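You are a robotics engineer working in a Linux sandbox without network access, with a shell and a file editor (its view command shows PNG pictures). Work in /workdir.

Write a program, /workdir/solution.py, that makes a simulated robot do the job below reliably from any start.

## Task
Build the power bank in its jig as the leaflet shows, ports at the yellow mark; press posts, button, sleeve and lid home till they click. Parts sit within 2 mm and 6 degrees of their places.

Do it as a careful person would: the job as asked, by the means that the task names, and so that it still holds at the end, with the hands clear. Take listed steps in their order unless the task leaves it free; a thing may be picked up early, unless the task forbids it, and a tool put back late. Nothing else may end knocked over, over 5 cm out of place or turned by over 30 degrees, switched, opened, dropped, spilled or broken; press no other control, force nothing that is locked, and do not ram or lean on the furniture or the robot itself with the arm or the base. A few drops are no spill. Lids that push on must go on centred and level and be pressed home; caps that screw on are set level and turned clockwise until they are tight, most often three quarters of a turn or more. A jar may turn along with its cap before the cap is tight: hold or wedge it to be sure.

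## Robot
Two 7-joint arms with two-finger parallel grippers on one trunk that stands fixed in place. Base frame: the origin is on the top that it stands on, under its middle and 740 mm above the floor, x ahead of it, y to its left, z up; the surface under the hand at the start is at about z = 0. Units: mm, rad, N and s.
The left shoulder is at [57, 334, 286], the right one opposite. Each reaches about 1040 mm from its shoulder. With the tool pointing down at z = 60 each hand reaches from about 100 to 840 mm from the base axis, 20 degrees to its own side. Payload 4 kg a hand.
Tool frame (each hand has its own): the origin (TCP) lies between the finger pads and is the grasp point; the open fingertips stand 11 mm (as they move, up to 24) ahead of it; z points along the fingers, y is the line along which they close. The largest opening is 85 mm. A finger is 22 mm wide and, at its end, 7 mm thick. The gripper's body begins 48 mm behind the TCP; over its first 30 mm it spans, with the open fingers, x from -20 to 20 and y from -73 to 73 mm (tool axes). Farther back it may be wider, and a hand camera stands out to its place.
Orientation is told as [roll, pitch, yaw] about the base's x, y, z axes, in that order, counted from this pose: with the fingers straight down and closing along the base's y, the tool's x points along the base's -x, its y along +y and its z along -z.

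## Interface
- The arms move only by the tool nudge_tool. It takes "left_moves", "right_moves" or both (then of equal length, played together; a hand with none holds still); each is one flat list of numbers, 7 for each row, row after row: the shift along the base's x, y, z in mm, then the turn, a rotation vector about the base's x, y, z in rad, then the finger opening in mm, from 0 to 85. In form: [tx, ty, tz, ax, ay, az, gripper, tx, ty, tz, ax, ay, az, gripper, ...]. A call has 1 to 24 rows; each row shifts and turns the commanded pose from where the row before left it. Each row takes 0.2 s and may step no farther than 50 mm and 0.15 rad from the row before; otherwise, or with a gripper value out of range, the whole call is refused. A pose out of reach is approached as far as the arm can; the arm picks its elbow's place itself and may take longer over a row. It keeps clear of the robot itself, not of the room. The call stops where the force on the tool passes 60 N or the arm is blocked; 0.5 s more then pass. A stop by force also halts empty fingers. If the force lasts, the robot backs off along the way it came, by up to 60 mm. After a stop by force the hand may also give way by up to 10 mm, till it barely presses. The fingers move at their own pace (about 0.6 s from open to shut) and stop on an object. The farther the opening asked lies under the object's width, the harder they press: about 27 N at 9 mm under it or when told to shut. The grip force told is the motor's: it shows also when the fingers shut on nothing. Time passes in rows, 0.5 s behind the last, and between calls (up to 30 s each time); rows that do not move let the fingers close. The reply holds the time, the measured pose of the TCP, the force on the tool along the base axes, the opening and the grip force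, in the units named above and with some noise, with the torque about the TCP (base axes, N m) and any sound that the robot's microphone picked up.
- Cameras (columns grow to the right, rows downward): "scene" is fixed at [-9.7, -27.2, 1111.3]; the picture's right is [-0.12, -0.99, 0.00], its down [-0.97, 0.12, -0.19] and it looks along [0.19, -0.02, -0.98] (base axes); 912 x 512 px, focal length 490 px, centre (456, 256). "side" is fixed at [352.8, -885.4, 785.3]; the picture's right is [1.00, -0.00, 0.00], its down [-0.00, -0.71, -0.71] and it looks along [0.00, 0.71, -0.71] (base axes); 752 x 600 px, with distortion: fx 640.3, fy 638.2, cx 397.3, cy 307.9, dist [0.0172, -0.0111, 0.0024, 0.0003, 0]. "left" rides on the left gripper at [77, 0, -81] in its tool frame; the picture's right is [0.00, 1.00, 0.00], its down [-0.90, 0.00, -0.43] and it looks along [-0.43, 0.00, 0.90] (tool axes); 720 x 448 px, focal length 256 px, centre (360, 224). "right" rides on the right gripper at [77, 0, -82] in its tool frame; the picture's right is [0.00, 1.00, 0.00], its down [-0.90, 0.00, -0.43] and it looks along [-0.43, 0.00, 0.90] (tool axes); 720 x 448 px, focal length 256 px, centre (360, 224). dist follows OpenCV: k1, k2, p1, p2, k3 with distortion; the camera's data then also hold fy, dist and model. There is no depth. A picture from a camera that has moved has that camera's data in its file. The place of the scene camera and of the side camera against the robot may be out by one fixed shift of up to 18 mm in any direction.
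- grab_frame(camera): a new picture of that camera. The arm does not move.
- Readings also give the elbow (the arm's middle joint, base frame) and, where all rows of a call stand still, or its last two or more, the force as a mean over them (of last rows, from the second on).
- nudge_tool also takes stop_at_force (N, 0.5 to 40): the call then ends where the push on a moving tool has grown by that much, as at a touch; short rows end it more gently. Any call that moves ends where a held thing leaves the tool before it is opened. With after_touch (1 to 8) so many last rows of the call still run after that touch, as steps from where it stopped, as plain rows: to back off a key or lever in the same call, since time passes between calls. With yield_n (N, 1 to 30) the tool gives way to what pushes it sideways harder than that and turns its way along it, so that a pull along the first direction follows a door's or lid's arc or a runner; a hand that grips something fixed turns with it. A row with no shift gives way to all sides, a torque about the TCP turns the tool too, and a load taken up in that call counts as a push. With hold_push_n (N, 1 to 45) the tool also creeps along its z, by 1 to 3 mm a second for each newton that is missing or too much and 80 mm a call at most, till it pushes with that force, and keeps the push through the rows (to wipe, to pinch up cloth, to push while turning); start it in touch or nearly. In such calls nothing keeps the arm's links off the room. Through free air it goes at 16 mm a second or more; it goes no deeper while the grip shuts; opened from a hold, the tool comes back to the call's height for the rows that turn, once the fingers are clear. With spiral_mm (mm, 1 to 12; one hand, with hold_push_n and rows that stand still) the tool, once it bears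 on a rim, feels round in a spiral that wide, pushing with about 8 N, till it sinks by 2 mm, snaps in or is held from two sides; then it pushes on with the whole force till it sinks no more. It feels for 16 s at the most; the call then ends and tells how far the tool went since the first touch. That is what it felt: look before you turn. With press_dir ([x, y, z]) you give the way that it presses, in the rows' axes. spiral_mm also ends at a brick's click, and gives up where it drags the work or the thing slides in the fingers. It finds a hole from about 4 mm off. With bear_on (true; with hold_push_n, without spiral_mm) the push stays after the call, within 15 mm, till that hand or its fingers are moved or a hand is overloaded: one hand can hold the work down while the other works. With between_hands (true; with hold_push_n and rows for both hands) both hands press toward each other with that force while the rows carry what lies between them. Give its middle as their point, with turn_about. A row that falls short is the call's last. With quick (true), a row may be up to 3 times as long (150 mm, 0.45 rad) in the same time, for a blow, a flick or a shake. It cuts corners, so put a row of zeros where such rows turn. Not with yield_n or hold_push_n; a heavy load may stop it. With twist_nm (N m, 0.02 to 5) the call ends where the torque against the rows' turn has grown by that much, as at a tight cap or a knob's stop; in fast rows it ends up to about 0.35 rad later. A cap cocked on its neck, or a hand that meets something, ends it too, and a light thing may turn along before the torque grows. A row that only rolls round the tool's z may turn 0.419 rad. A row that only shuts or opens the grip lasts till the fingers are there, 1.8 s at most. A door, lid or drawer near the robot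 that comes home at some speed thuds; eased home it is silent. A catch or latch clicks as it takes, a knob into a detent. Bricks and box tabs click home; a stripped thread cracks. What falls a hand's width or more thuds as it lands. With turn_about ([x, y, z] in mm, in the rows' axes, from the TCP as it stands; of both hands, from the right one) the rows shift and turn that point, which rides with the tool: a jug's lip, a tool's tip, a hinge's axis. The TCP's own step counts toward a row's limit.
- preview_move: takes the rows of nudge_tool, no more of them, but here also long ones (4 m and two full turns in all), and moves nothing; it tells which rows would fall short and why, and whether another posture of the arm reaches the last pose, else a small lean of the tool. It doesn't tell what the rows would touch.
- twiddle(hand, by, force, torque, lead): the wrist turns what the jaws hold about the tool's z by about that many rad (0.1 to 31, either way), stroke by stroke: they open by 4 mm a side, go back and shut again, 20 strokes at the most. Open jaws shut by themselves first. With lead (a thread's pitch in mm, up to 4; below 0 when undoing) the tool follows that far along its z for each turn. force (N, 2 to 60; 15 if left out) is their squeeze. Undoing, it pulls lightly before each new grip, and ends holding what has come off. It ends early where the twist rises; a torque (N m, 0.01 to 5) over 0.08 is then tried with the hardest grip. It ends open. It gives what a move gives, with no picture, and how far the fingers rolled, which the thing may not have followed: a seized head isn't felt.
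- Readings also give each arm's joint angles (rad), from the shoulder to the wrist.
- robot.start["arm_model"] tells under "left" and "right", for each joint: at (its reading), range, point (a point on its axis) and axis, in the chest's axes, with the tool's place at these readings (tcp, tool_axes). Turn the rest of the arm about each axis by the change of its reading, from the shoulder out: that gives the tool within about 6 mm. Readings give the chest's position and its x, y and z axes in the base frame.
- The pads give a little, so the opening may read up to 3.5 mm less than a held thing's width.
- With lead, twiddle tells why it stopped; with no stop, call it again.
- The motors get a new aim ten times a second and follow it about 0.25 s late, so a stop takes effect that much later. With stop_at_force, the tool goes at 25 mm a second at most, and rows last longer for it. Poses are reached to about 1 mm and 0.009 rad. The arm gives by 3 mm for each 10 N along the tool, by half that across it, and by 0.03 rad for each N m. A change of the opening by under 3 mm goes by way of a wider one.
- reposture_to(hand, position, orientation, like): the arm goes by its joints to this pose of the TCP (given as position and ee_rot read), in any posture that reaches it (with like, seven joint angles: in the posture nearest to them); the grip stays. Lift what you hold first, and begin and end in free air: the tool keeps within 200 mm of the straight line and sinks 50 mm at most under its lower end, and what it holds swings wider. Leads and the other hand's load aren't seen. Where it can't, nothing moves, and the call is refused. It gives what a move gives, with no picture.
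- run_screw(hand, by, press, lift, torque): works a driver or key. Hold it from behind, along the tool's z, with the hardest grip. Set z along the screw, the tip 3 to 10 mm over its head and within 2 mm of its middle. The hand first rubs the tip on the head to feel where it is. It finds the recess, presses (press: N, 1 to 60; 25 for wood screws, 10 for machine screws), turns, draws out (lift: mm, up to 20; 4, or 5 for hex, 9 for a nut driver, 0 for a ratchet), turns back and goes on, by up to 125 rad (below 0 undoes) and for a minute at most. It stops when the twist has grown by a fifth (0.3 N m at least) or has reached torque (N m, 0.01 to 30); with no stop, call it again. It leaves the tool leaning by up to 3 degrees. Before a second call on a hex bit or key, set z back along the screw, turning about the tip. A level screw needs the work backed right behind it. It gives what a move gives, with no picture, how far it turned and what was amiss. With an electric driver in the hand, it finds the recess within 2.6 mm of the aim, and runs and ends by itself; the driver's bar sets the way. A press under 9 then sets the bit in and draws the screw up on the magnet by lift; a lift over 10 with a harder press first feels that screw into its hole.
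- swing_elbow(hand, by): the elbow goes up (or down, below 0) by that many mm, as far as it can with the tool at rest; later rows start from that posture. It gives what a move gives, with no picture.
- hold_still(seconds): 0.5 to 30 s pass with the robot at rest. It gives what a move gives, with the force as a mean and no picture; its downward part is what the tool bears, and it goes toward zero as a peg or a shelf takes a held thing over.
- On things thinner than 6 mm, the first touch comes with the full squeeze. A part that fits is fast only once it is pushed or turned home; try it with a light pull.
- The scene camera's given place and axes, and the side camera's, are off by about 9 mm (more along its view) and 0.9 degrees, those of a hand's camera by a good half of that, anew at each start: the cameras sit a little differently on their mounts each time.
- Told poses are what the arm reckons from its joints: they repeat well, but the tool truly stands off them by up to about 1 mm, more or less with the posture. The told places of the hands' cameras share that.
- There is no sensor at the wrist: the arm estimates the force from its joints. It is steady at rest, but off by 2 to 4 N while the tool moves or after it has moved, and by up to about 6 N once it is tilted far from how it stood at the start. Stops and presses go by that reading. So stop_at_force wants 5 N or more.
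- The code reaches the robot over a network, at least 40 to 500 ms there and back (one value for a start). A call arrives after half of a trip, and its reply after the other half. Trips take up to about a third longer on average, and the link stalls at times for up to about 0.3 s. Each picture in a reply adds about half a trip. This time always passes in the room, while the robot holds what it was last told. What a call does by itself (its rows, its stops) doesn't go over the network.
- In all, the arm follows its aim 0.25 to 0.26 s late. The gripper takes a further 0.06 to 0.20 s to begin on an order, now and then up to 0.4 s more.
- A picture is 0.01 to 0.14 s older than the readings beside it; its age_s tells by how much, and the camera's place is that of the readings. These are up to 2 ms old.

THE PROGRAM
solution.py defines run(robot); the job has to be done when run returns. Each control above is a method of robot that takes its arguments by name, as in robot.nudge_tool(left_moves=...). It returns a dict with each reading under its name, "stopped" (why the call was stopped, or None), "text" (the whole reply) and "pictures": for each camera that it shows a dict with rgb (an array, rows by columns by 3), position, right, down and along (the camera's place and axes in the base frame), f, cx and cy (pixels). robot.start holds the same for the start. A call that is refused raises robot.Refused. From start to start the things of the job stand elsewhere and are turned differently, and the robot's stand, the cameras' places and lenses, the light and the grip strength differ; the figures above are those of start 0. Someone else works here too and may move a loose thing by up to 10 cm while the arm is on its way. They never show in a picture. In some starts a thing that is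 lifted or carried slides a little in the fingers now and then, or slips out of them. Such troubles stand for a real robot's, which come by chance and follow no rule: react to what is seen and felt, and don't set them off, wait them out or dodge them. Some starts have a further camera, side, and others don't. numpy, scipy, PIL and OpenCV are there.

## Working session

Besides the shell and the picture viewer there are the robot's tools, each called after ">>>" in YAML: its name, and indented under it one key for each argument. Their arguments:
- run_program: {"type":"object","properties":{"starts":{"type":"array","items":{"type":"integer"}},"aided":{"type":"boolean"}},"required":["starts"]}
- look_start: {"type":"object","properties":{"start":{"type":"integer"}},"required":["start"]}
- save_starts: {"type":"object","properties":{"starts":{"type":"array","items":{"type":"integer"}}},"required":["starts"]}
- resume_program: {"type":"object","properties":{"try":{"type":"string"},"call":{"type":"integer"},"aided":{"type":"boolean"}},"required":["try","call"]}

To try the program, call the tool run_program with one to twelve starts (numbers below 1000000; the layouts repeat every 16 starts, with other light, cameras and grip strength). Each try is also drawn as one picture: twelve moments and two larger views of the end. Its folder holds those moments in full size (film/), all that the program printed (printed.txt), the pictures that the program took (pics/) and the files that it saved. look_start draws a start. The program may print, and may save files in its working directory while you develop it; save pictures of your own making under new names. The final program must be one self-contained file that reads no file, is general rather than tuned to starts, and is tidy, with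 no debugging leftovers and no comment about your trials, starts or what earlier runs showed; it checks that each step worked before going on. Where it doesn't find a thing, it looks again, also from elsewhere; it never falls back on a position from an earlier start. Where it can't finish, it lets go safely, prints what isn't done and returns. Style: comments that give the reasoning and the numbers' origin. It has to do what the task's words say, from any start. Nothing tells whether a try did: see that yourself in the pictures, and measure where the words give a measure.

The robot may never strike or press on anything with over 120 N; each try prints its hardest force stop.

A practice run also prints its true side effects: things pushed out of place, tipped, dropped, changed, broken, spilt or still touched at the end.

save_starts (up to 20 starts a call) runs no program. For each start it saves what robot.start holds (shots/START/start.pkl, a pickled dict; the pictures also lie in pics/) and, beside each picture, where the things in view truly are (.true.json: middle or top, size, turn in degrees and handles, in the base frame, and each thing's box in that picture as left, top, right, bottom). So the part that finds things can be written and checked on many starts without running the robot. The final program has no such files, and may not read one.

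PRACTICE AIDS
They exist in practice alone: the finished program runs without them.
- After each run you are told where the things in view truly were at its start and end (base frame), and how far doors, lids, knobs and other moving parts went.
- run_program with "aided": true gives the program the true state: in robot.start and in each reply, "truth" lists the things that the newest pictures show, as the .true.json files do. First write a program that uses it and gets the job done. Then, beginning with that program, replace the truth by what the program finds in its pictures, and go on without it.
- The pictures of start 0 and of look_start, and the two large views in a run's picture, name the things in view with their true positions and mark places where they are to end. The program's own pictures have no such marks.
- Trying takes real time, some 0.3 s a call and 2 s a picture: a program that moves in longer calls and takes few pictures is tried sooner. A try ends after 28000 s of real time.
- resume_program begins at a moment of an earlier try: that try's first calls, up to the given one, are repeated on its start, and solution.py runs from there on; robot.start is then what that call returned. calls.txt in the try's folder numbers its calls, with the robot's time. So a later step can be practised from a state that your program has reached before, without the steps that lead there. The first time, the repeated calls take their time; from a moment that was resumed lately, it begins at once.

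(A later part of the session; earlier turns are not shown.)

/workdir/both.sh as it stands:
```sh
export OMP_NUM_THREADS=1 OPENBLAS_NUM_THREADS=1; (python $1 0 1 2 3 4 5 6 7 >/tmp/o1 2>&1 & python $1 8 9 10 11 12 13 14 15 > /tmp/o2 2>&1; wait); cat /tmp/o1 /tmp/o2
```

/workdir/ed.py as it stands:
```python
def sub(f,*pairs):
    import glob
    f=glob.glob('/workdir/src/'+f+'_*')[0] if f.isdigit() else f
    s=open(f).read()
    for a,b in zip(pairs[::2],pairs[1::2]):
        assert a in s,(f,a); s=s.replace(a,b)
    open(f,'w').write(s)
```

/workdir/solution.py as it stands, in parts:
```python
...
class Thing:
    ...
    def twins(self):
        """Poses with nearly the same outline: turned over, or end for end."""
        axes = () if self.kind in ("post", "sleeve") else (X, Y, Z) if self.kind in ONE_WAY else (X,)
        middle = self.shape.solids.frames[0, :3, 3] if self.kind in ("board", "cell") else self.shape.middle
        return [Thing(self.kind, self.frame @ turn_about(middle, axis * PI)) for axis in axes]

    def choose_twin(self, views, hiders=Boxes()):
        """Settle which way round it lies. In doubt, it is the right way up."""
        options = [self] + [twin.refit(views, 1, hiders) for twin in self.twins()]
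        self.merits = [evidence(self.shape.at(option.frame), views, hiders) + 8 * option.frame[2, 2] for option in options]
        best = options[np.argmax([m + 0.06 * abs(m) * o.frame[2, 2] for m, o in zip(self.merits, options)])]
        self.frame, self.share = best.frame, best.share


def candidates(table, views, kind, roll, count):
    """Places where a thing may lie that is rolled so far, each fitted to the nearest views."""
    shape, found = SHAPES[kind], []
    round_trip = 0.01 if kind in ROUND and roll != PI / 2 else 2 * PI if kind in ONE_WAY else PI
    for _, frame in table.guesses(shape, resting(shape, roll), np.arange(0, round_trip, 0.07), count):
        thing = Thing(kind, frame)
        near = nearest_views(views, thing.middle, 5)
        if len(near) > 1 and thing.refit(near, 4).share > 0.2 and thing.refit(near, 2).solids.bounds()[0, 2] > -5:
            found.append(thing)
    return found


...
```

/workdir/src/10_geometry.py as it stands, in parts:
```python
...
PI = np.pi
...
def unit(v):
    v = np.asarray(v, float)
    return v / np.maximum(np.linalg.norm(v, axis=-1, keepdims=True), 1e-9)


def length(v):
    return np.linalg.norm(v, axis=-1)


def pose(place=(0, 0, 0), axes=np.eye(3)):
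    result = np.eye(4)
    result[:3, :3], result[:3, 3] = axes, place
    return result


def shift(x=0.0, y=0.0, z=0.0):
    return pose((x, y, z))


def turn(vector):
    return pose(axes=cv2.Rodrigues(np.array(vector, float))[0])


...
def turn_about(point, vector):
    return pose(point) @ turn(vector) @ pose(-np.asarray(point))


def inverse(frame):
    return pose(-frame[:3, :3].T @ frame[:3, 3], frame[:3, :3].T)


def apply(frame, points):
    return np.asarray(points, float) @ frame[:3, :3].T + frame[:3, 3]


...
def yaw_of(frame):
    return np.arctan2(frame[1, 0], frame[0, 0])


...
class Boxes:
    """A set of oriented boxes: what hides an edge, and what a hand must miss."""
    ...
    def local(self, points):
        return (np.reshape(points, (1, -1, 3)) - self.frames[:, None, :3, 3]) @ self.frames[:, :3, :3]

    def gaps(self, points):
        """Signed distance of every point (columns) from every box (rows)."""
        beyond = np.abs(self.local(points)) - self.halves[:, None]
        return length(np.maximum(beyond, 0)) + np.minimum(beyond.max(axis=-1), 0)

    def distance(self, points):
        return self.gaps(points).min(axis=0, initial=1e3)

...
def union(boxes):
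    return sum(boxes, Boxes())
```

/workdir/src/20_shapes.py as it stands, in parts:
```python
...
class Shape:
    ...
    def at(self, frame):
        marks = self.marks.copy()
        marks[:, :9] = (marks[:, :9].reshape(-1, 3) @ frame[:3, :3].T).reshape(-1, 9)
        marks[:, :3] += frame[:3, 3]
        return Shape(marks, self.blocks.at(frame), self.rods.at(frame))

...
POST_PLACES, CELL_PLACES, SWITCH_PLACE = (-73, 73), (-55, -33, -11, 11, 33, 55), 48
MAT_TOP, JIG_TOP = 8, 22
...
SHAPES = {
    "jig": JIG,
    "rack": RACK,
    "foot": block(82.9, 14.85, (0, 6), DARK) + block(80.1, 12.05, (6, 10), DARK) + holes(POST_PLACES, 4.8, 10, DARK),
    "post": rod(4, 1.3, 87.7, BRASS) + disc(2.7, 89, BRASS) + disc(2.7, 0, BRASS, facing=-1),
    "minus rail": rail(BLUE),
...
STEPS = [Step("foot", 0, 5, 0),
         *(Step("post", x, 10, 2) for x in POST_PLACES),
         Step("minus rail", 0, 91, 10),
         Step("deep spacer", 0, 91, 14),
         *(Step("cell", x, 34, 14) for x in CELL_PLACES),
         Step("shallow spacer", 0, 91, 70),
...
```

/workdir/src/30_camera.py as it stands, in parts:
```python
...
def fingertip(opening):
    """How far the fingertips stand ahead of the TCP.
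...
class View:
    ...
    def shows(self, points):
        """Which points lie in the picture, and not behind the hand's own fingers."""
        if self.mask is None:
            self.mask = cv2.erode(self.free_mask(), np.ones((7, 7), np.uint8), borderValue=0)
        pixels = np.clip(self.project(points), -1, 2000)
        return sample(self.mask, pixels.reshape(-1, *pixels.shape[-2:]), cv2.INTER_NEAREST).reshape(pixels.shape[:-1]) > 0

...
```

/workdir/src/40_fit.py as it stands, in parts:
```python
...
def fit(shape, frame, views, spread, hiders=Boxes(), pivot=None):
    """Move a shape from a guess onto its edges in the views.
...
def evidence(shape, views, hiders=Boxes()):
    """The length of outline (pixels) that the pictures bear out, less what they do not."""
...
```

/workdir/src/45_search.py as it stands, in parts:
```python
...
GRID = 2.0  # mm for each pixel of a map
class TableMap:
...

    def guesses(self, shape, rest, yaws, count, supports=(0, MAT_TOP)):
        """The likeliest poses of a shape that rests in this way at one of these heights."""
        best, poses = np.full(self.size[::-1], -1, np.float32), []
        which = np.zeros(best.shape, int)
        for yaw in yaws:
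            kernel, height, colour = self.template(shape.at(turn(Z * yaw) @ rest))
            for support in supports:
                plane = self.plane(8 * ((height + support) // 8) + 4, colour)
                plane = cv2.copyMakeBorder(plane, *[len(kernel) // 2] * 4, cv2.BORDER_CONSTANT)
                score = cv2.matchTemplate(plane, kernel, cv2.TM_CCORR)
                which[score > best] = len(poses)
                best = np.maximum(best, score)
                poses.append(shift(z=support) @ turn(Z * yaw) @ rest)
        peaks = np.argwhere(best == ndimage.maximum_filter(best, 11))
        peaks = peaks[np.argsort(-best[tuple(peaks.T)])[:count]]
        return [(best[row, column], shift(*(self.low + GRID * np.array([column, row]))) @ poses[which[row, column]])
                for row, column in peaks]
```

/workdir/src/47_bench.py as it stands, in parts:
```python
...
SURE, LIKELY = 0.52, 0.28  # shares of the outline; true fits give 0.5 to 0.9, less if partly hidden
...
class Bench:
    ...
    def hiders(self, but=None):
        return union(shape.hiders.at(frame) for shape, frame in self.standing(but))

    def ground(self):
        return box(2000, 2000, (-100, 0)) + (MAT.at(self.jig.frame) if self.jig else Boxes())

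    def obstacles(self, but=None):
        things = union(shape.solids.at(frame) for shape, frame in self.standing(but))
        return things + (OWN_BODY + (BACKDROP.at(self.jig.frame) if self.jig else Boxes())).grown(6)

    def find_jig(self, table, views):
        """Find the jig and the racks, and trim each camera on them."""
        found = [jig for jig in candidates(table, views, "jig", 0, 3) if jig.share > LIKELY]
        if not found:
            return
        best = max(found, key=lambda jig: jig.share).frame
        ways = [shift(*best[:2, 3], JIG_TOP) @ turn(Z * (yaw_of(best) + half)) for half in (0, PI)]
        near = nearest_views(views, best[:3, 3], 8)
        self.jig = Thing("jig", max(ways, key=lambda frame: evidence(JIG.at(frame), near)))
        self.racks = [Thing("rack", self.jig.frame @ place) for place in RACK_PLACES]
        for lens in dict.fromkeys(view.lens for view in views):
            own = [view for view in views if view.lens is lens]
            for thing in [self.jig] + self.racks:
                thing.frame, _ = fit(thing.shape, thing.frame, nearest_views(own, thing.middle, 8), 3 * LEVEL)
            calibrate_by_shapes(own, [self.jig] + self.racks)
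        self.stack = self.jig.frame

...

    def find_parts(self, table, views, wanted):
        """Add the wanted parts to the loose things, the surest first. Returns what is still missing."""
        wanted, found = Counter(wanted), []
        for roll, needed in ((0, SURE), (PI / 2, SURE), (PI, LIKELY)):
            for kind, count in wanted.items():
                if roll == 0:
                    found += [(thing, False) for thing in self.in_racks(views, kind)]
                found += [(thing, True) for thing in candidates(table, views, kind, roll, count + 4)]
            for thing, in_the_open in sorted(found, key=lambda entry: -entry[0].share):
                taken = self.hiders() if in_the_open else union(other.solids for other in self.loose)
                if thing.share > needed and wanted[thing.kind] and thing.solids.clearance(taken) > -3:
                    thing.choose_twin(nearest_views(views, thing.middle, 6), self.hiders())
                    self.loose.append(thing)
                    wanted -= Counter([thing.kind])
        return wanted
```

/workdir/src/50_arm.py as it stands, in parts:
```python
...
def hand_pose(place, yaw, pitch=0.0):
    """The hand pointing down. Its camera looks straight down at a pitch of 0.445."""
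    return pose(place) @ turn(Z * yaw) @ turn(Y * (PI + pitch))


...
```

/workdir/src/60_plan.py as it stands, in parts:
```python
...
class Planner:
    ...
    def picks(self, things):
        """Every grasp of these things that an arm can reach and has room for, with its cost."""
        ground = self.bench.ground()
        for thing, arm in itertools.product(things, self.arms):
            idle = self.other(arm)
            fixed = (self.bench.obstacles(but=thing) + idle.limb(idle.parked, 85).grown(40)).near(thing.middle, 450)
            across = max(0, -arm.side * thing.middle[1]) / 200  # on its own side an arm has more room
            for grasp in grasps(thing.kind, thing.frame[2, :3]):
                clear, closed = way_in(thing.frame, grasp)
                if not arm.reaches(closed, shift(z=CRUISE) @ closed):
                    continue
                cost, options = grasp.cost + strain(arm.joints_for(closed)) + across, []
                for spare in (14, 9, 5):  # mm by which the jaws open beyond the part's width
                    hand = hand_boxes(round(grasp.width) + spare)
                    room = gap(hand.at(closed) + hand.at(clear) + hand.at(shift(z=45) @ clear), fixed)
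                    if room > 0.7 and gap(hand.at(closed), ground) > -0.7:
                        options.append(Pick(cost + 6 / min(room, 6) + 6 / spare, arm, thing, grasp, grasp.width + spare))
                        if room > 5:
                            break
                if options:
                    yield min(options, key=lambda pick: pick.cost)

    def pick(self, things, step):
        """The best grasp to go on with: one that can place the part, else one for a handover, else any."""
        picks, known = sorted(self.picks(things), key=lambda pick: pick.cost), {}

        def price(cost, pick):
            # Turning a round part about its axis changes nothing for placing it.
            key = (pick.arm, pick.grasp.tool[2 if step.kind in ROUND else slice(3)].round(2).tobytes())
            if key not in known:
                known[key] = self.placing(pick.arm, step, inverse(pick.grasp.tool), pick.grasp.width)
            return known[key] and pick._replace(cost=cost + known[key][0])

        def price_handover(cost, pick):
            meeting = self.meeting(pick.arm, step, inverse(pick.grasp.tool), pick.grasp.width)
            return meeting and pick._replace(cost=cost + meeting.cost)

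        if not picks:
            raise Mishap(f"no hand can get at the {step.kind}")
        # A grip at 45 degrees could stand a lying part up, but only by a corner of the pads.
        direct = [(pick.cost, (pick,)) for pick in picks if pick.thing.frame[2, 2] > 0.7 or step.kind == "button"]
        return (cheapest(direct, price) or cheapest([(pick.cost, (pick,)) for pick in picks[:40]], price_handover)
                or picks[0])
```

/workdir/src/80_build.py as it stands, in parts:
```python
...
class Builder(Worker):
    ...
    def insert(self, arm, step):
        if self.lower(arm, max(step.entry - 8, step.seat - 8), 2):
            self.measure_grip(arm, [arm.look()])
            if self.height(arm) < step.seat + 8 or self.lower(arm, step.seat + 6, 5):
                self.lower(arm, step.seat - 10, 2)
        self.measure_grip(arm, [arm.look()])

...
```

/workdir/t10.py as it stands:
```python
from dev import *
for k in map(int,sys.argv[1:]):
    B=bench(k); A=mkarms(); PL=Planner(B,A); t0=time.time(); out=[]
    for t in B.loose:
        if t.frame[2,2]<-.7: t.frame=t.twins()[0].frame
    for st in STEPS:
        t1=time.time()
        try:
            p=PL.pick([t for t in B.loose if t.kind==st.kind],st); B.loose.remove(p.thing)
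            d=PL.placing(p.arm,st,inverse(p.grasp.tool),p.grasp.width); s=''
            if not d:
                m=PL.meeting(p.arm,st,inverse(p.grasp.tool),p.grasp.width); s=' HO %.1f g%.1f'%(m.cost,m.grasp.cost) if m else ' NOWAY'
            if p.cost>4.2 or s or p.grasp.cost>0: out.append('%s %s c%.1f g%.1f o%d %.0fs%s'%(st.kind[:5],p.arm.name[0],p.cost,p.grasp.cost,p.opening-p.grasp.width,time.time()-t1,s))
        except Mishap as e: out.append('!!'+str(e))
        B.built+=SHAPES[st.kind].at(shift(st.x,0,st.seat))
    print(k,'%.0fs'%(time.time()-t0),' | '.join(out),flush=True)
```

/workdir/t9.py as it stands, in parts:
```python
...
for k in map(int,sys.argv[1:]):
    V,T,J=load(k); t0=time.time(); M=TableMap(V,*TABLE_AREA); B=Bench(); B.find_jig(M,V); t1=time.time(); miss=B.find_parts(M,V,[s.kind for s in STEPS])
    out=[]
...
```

View /tmp/a.png

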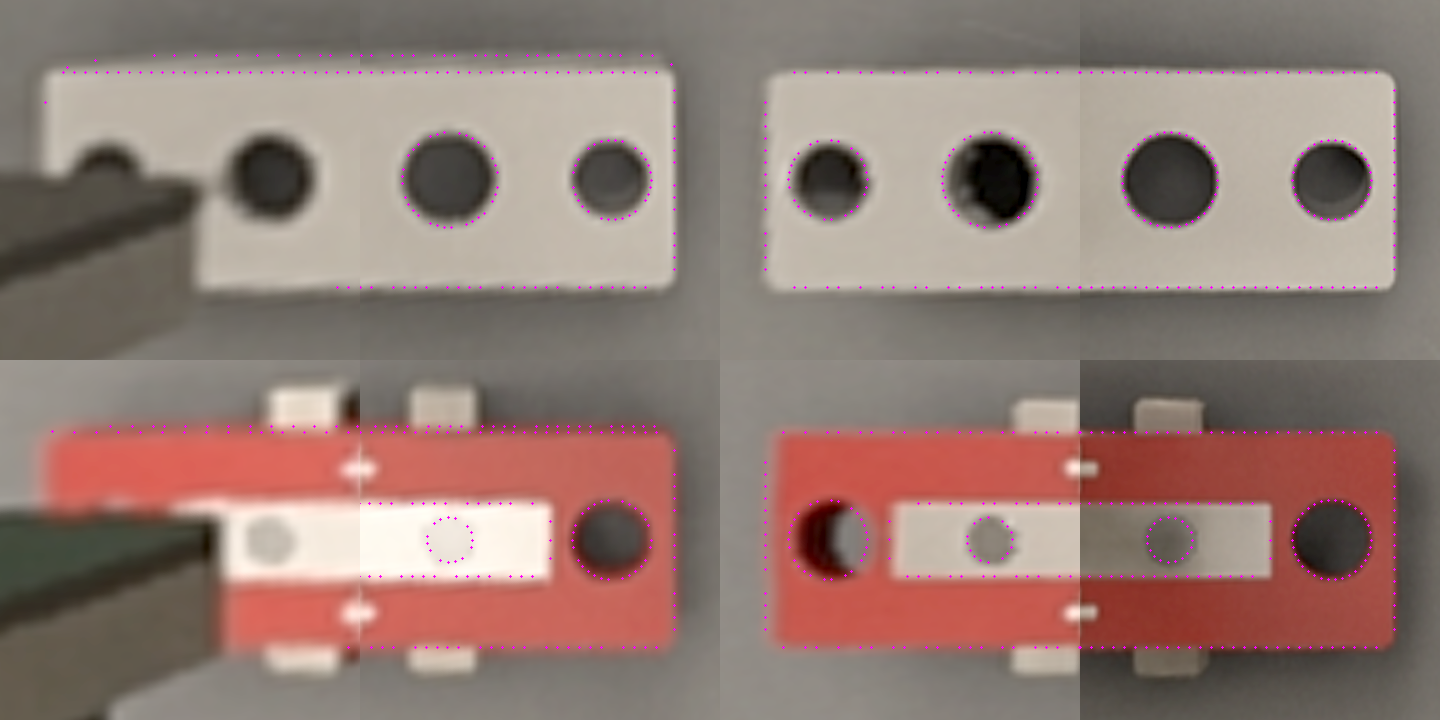

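```bash
cd /workdir && cat > /tmp/e.py <<'E'
import sys; sys.path.insert(0,'/workdir')
from ed import sub
sub('10','import least_squares','import least_squares, linprog','''    def near(self, points, radius):''','''    def heights(self, points):
        """The top of the highest of these level boxes over or under each point."""
        over = (np.abs(self.local(points)) < self.halves[:, None])[..., :2].all(axis=-1)
        return (over * (self.frames[:, 2, 3] + self.halves[:, 2])[:, None]).max(axis=0)

    def near(self, points, radius):''','''    def distance(self, points):
        return self.gaps(points).min(axis=0, initial=1e3)

''','')
sub('20','"button", SWITCH_PLACE, 95, 91','"button", SWITCH_PLACE, 95, 90')
E
python /tmp/e.py
cat > src/46_things.py <<'E'

# ---------------------------------------------------------------------------
# The loose parts
# ---------------------------------------------------------------------------

ROUND = ("post", "cell", "button")
ONE_WAY = ("jig", "board", "lid")  # their two ends differ
EITHER_END_UP = ("post", "sleeve")


def nearest_views(views, point, count):
    """The closest views of a point, all of one hand: the arms disagree by up to 2 mm."""
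    showing = sorted((view for view in views if view.shows(point[None])[0]), key=lambda view: length(view.eye - point))
    return [view for view in showing if view.lens is showing[0].lens][:count]


def resting(kind, up):
    """How a part rests when its direction `up` is uppermost.

    Returns a frame in the part, at the middle of the face that it lies on with
    x along that face, and the part's size along the axes of that frame.
    """
    faces = [Z, -Z, unit(up * (1, 1, 0))] if kind in ROUND else [Z, -Z, Y, -Y, X, -X]
    top = max(faces, key=up.dot)
    along = X if top[2] or not (kind in ROUND or top[0]) else Z
    axes = np.column_stack([along, np.cross(top, along), top])
    size = length(axes.T * np.ptp(SHAPES[kind].solids.bounds(), axis=0))
    return pose(SHAPES[kind].middle - top * size[2] / 2, axes), size


class Thing:
    def __init__(self, kind, frame):
        self.kind, self.shape, self.frame = kind, SHAPES[kind], frame
        self.share = 0.0  # of its outline, that the last pictures bore out

    @property
    def solids(self):
        return self.shape.solids.at(self.frame)

    @property
    def middle(self):
        return apply(self.frame, self.shape.middle)

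    @property
    def up(self):
        """Which way is up, in the part's own axes."""
        return self.frame[2, :3]

    def refit(self, views, off, hiders=Boxes()):
        """Fit the pose to the views, from a guess that is about `off` mm wrong."""
        if self.kind not in ROUND:
            turns = (0.03, 0.015, 0.015)
        elif abs(self.up[2]) > 0.995:
            turns = (0.003, 0.003, 1e-4)  # what stands on so small an end stands straight
        else:
            turns = np.array([1, 1, 1e-3]) * 0.7 / self.shape.middle[2]
        self.frame, self.share = fit(self.shape, self.frame, views, off * np.r_[1, 1, 1, turns], hiders)
        return self

    def bed(self, ground, views, hiders):
        """Take a bar's tilt from the ground that it lies on, unless the pictures speak against it.

        From above, its roll shows only to about 5 degrees. At rest, its middle
        is as low as the ground under its underside lets it be.
        """
        if self.kind in ROUND:
            return
        rest, size = resting(self.kind, self.up)
        sole = self.frame @ rest
        grid = np.array(list(itertools.product(np.linspace(-0.5, 0.5, 81), np.linspace(-0.5, 0.5, 25), [0]))) * size
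        rise_x, rise_y, height = linprog(Z, -grid - Z, -ground.heights(apply(sole, grid)),
                                         bounds=[(-0.7, 0.7), (-0.7, 0.7), (0, None)]).x
        bedded = (shift(*sole[:2, 3], height) @ turn(Z * yaw_of(sole)) @ turn(np.arcsin([rise_y, -rise_x, 0]))
                  @ inverse(rest))
        frame, share = fit(self.shape, bedded, views, (1.5, 1.5, 0.7, 0.004, 0.004, 0.01), hiders, pivot=bedded @ rest)
        if share > self.share - 0.06:
            self.frame, self.share = frame, share

    def turned_over(self, axis=X):
        middle = self.shape.solids.frames[0, :3, 3] if self.kind in ("board", "cell") else self.shape.middle
        return Thing(self.kind, self.frame @ turn_about(middle, axis * PI))

    def choose_side(self, views, hiders):
        """Turned over or end for end, the outline is nearly the same. In doubt, the top is up."""
        axes = () if self.kind in EITHER_END_UP else (X, Y, Z) if self.kind in ONE_WAY else (X,)
        options = [self] + [self.turned_over(axis).refit(views, 1, hiders) for axis in axes]
        merits = np.array([evidence(self.shape.at(option.frame), views, hiders) for option in options])
        self.merits = merits
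        best = options[np.argmax(merits + (8 + 0.06 * np.abs(merits)) * [option.up[2] for option in options])]
        self.frame, self.share = best.frame, best.share


def candidates(table, views, kind, up, count, supports=(0, MAT_TOP)):
    """Places where a thing may lie with this side up, each fitted to the nearest views."""
    found = []
    round_trip = 0.01 if kind in ROUND and up[2] else 2 * PI if kind in ONE_WAY else PI
    for frame in table.guesses(SHAPES[kind], inverse(resting(kind, up)[0]), np.arange(0, round_trip, 0.07),
                               supports, count):
        thing = Thing(kind, frame)
        near = nearest_views(views, thing.middle, 5)
        if len(near) > 1 and thing.refit(near, 4).share > 0.15 and thing.refit(near, 2).solids.bounds()[0, 2] > -7:
            found.append(thing)
    return found
E
cat > src/55_grasps.py <<'E'
# ---------------------------------------------------------------------------
# Ways to hold a part
# ---------------------------------------------------------------------------

# `tool` and `way_in` (from where the fingers stand clear) are in the part's frame.
Grasp = namedtuple("Grasp", "tool way_in width cost")

# For a part that is the right way up: the middle, length and width of what the
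# fingers close on, and how high over the underside their tips may stay, best
# first. The board is too thin to pinch off the table and is taken by a socket.
HANDLES = {"foot": (0, 130, 29.7, [0.5]), "post": (0, 8, 8, [60]), "minus rail": (0, 130, 24, [-3, -0.5]),
           "plus rail": (0, 130, 24, [-3, -0.5]), "deep spacer": (0, 130, 24, [2, 10]), "cell": (0, 18, 18, [37, 47]),
           "shallow spacer": (0, 130, 24, [1, 6]), "board": (-28, 14, 6.8, [3.5]), "button": (0, 10, 10.5, [1.5, 4]),
           "sleeve": (0, 130, 29.8, [60]), "lid": (0, 130, 30, [4])}
LEANS = (0, 0.25, -0.25, 0.5, -0.5, PI / 4, -PI / 4)


def pinch(x, low, depth, lean, width):
    """The hand with its lowest corner at height `low`, and the lowest `depth` mm of its pads around x."""
    tool = turn(Y * (PI + lean)) @ shift(z=-fingertip(width))
    pad = apply(tool, [(across, 0, fingertip(width) - back) for across in range(-11, 12, 2) for back in range(0, 30, 2)])
    bottom = pad[:, 2].min()
    return shift(x - pad[pad[:, 2] <= bottom + depth, 0].mean(), 0, low - bottom) @ tool


def wall_pinches(rest, size):
    """A sleeve on its flat side is too wide for the jaws, so they pinch one of its narrow walls.

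    The hand leans out from an open end, and the upper corner of one finger
    reaches in as far as the sleeve's upper lip allows.
    """
    for end, wall, lean, flip in itertools.product((0, PI), (-82, 82), (0.5, 0.65, 0.8), (0, PI)):
        frame = rest @ turn(Z * end)
        low = 1.5 + 11 * np.sin(lean)  # of the fingertip's middle
        x = size[0] / 2 + 11 / np.cos(lean) - (size[2] - 4.5 - low) * np.tan(lean)
        tool = hand_pose((x, wall, low), 0, lean) @ shift(z=-fingertip(2)) @ turn(Z * flip)
        yield Grasp(frame @ tool, frame[:3, :3] @ tool[:3, 2] * 42, 2.1, 4 * (0.8 - lean))


def grasps(kind, up=Z):
    """The ways to take a part whose direction `up` is uppermost."""
    rest, size = resting(kind, up)
    x, span, width, lows = HANDLES[kind] if rest[2, 2] > 0 else (0, *size[:2], [max(0.5, size[2] - 20)])
    if width > 80:
        return list(wall_pinches(rest, size))
    reach, found = max(span / 2 - 12, 0) // 15 * 15, []
    yaws = np.arange(24) * PI / 12 if kind in ROUND and rest[2, 2] else (0, PI)
    for offset, lean, low in itertools.product(np.arange(-reach, reach + 1, 15), LEANS, lows):
        tool = pinch(offset, low, size[2] - low, lean, width)
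        cost = abs(offset) / 20 + 4 * abs(lean) + 1.5 * lows.index(low)
        found += [Grasp(rest @ shift(x) @ turn(Z * yaw) @ tool, rest[:3, 2] * (low - size[2] - 14), width, cost)
                  for yaw in yaws]
    return found
E
cat > /tmp/e.py <<'E'
import sys; sys.path.insert(0,'/workdir')
from ed import sub
sub('45','yaws, count, supports=(0, MAT_TOP)):','yaws, supports, count):','''        return [(best[row, column], shift(*(self.low + GRID * np.array([column, row]))) @ poses[which[row, column]])
                for row, column in peaks]''','''        return [shift(*(self.low + GRID * peak[::-1])) @ poses[which[tuple(peak)]] for peak in peaks]''')
sub('47','"jig", 0, 3)','"jig", Z, 3)','''        for roll, needed in ((0, SURE), (PI / 2, SURE), (PI, LIKELY)):
            for kind, count in wanted.items():
                if roll == 0:''','''        for up, needed in ((Z, SURE), (Y, SURE), (-Z, least)):
            for kind, count in wanted.items():
                if up is Z:''','kind, roll, count + 4','kind, up, count + 4','''                    thing.choose_twin(nearest_views(views, thing.middle, 6), self.hiders())
''','''                    near = nearest_views(views, thing.middle, 5)
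                    thing.choose_side(near, self.hiders())
                    thing.bed(self.supports(), near, self.hiders())
''','views, wanted):','views, wanted, least):','''    def obstacles(self''','''    def supports(self):
        return self.ground() + union(thing.solids for thing in [self.jig] + self.racks)

    def obstacles(self''')
sub('60','grasps(thing.kind, thing.frame[2, :3])','grasps(thing.kind, thing.up)','ground) > -0.7','ground) > -1.8','pick.thing.frame[2, 2]','pick.thing.up[2]')
sub('/workdir/t9.py','for s in STEPS])','for s in STEPS],LIKELY)')
sub('/workdir/t10.py','t.twins()[0].frame','t.turned_over().frame')
E
python /tmp/e.py; sh both.sh t9.py | sed 's/butt [0-9]*([^)]*),\?//; s/lid [0-9]*@([^)]*),\?//'; sh both.sh t10.py | sed 's/[a-z]* *[lr] c[0-4]\.[0-9] g[01]\.[0-9] o1[34] [0-9]*s\( |\|$\)//g'
```

```text
0 8+58s [ -0.4 -10.6] -1.567 {}  
1 8+45s [-0.9 -9.5] -1.569 {}   cell 61(m12/380) !!d3.1 t0 y0 m[368 380], cell 51, cell 50
2 8+44s [-0.8 -9.2] -1.571 {}   cell 54, deep 53
3 8+46s [ 0.5 -9.6] -1.572 {}   cell 54
4 8+42s [-0.7 -9.7] -1.57 {}   boar 53
5 8+63s [  0.1 -10. ] -1.57 {}   cell 53
6 9+49s [-0.3 -9.9] -1.569 {'cell': 1}   cell 70(m8/581), cell 71(m18/659)
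7 9+44s [-0.5 -9.6] -1.571 {}  cell 76(m19/598), cell 65(m9/454)
8 8+44s [-0.2 -9.9] -1.569 {}  boar 53
9 8+44s [-0.3 -9.3] -1.569 {}   boar 52, cell 52, cell 54(m8/233) !!d3.5 t4 y2 m[225 233]
10 8+42s [-0.5 -9.2] -1.571 {}  
11 8+44s [ -0.4 -10.7] -1.57 {}   cell 54, cell 49
12 9+64s [ -1.2 -10.4] -1.571 {}  cell 52, cell 52, cell 51, post 48, boar 47
13 9+44s [ 0.1 -9.7] -1.571 {}   shal 83 !!d0.5 t3 y0 m[-233 2524]
14 9+49s [-0.3 -9.5] -1.572 {}   cell 51, cell 51
15 8+46s [ -0.2 -10.8] -1.569 {}   boar 54, cell 60(m4/383), cell 51
Still running in the background as job /tmp/bash_jobs.1000/9e3e58042127 (pid 3621).
```

```bash
cat /tmp/bash_jobs.1000/9e3e58042127/stdout | tail -60; cat /tmp/bash_jobs.1000/9e3e58042127/stderr | tail; cd /workdir; wc -l src/*.py dev*.py
```

```text
0 8+58s [ -0.4 -10.6] -1.567 {}  
1 8+45s [-0.9 -9.5] -1.569 {}   cell 61(m12/380) !!d3.1 t0 y0 m[368 380], cell 51, cell 50
2 8+44s [-0.8 -9.2] -1.571 {}   cell 54, deep 53
3 8+46s [ 0.5 -9.6] -1.572 {}   cell 54
4 8+42s [-0.7 -9.7] -1.57 {}   boar 53
5 8+63s [  0.1 -10. ] -1.57 {}   cell 53
6 9+49s [-0.3 -9.9] -1.569 {'cell': 1}   cell 70(m8/581), cell 71(m18/659)
7 9+44s [-0.5 -9.6] -1.571 {}  cell 76(m19/598), cell 65(m9/454)
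8 8+44s [-0.2 -9.9] -1.569 {}  boar 53
9 8+44s [-0.3 -9.3] -1.569 {}   boar 52, cell 52, cell 54(m8/233) !!d3.5 t4 y2 m[225 233]
10 8+42s [-0.5 -9.2] -1.571 {}  
11 8+44s [ -0.4 -10.7] -1.57 {}   cell 54, cell 49
12 9+64s [ -1.2 -10.4] -1.571 {}  cell 52, cell 52, cell 51, post 48, boar 47
13 9+44s [ 0.1 -9.7] -1.571 {}   shal 83 !!d0.5 t3 y0 m[-233 2524]
14 9+49s [-0.3 -9.5] -1.572 {}   cell 51, cell 51
15 8+46s [ -0.2 -10.8] -1.569 {}   boar 54, cell 60(m4/383), cell 51
0 16s foot r c6.1 g2.5 o14 0s | cell l c6.8 g2.8 o14 4s HO 1.5 g1.5 | plus  r c6.8 g3.1 o14 1s | board r c5.5 g2.0 o14 0s | 
1 24s  cell l c5.9 g1.8 o14 11s HO 2.2 g1.5 | 
2 16s foot l c6.3 g2.0 o9 0s |  deep  l c4.8 g0.8 o14 4s HO 2.2 g2.2 |   cell l c4.8 g2.0 o14 0s | 
3 12s cell r c4.8 g2.0 o14 0s |  !!no hand can get at the sleeve
4 11s deep  r c6.2 g2.5 o9 0s | cell r c4.5 g2.0 o14 0s
5 12s  cell r c5.1 g2.0 o14 1s | cell l c6.4 g2.8 o14 1s HO 1.5 g1.5 | plus  l c4.8 g0.0 o5 1s |  
6 10s  cell l c4.8 g2.0 o14 0s | cell r c6.2 g2.8 o14 2s HO 1.5 g1.5 | cell r c7.4 g2.8 o13 1s HO 1.5 g1.5 | !!no hand can get at the cell
7 13s foot l c5.6 g2.0 o14 0s |  cell l c5.4 g2.0 o14 1s | cell l c4.3 g0.8 o14 1s HO 1.8 g1.5 | cell l c11.9 g2.0 o14 1s HO 6.8 g3.5 | plus  r c5.0 g2.0 o14 0s | !!no hand can get at the board
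8 19s foot r c5.2 g1.0 o14 0s |  cell r c5.2 g2.0 o14 0s | !!no hand can get at the board | butto r c5.3 g2.0 o9 1s
9 24s cell l c6.6 g1.8 o14 11s HO 2.4 g1.5 | shall l c4.8 g2.0 o14 0s
10 16s    plus  r c6.2 g3.1 o14 0s | 
11 15s foot l c6.3 g2.0 o14 0s | minus r c5.8 g0.0 o14 0s | cell r c5.5 g2.0 o14 1s | shall r c6.8 g2.5 o14 0s | 
12 16s foot l c6.0 g2.0 o14 0s |  
13 11s foot l c5.3 g2.0 o14 0s |  cell l c4.4 g2.0 o14 0s | board r c5.5 g2.0 o14 0s | 
14 13s foot l c10.6 g4.6 o14 0s |  cell r c4.3 g2.0 o14 1s | cell l c4.9 g2.0 o14 0s | lid l c6.8 g2.5 o14 0s
15 20s cell l c4.2 g2.0 o14 1s | cell l c4.4 g2.0 o14 1s | cell r c4.6 g2.0 o14 0s | cell l c5.8 g0.8 o14 11s HO 1.8 g1.5
  151 src/10_geometry.py
  191 src/20_shapes.py
  145 src/30_camera.py
  161 src/40_fit.py
   75 src/45_search.py
  103 src/46_things.py
   86 src/47_bench.py
  173 src/50_arm.py
   53 src/55_grasps.py
  181 src/60_plan.py
  180 src/70_work.py
  114 src/80_build.py
  129 dev.py
   21 devhead.py
   51 devtail.py
 1814 total
```

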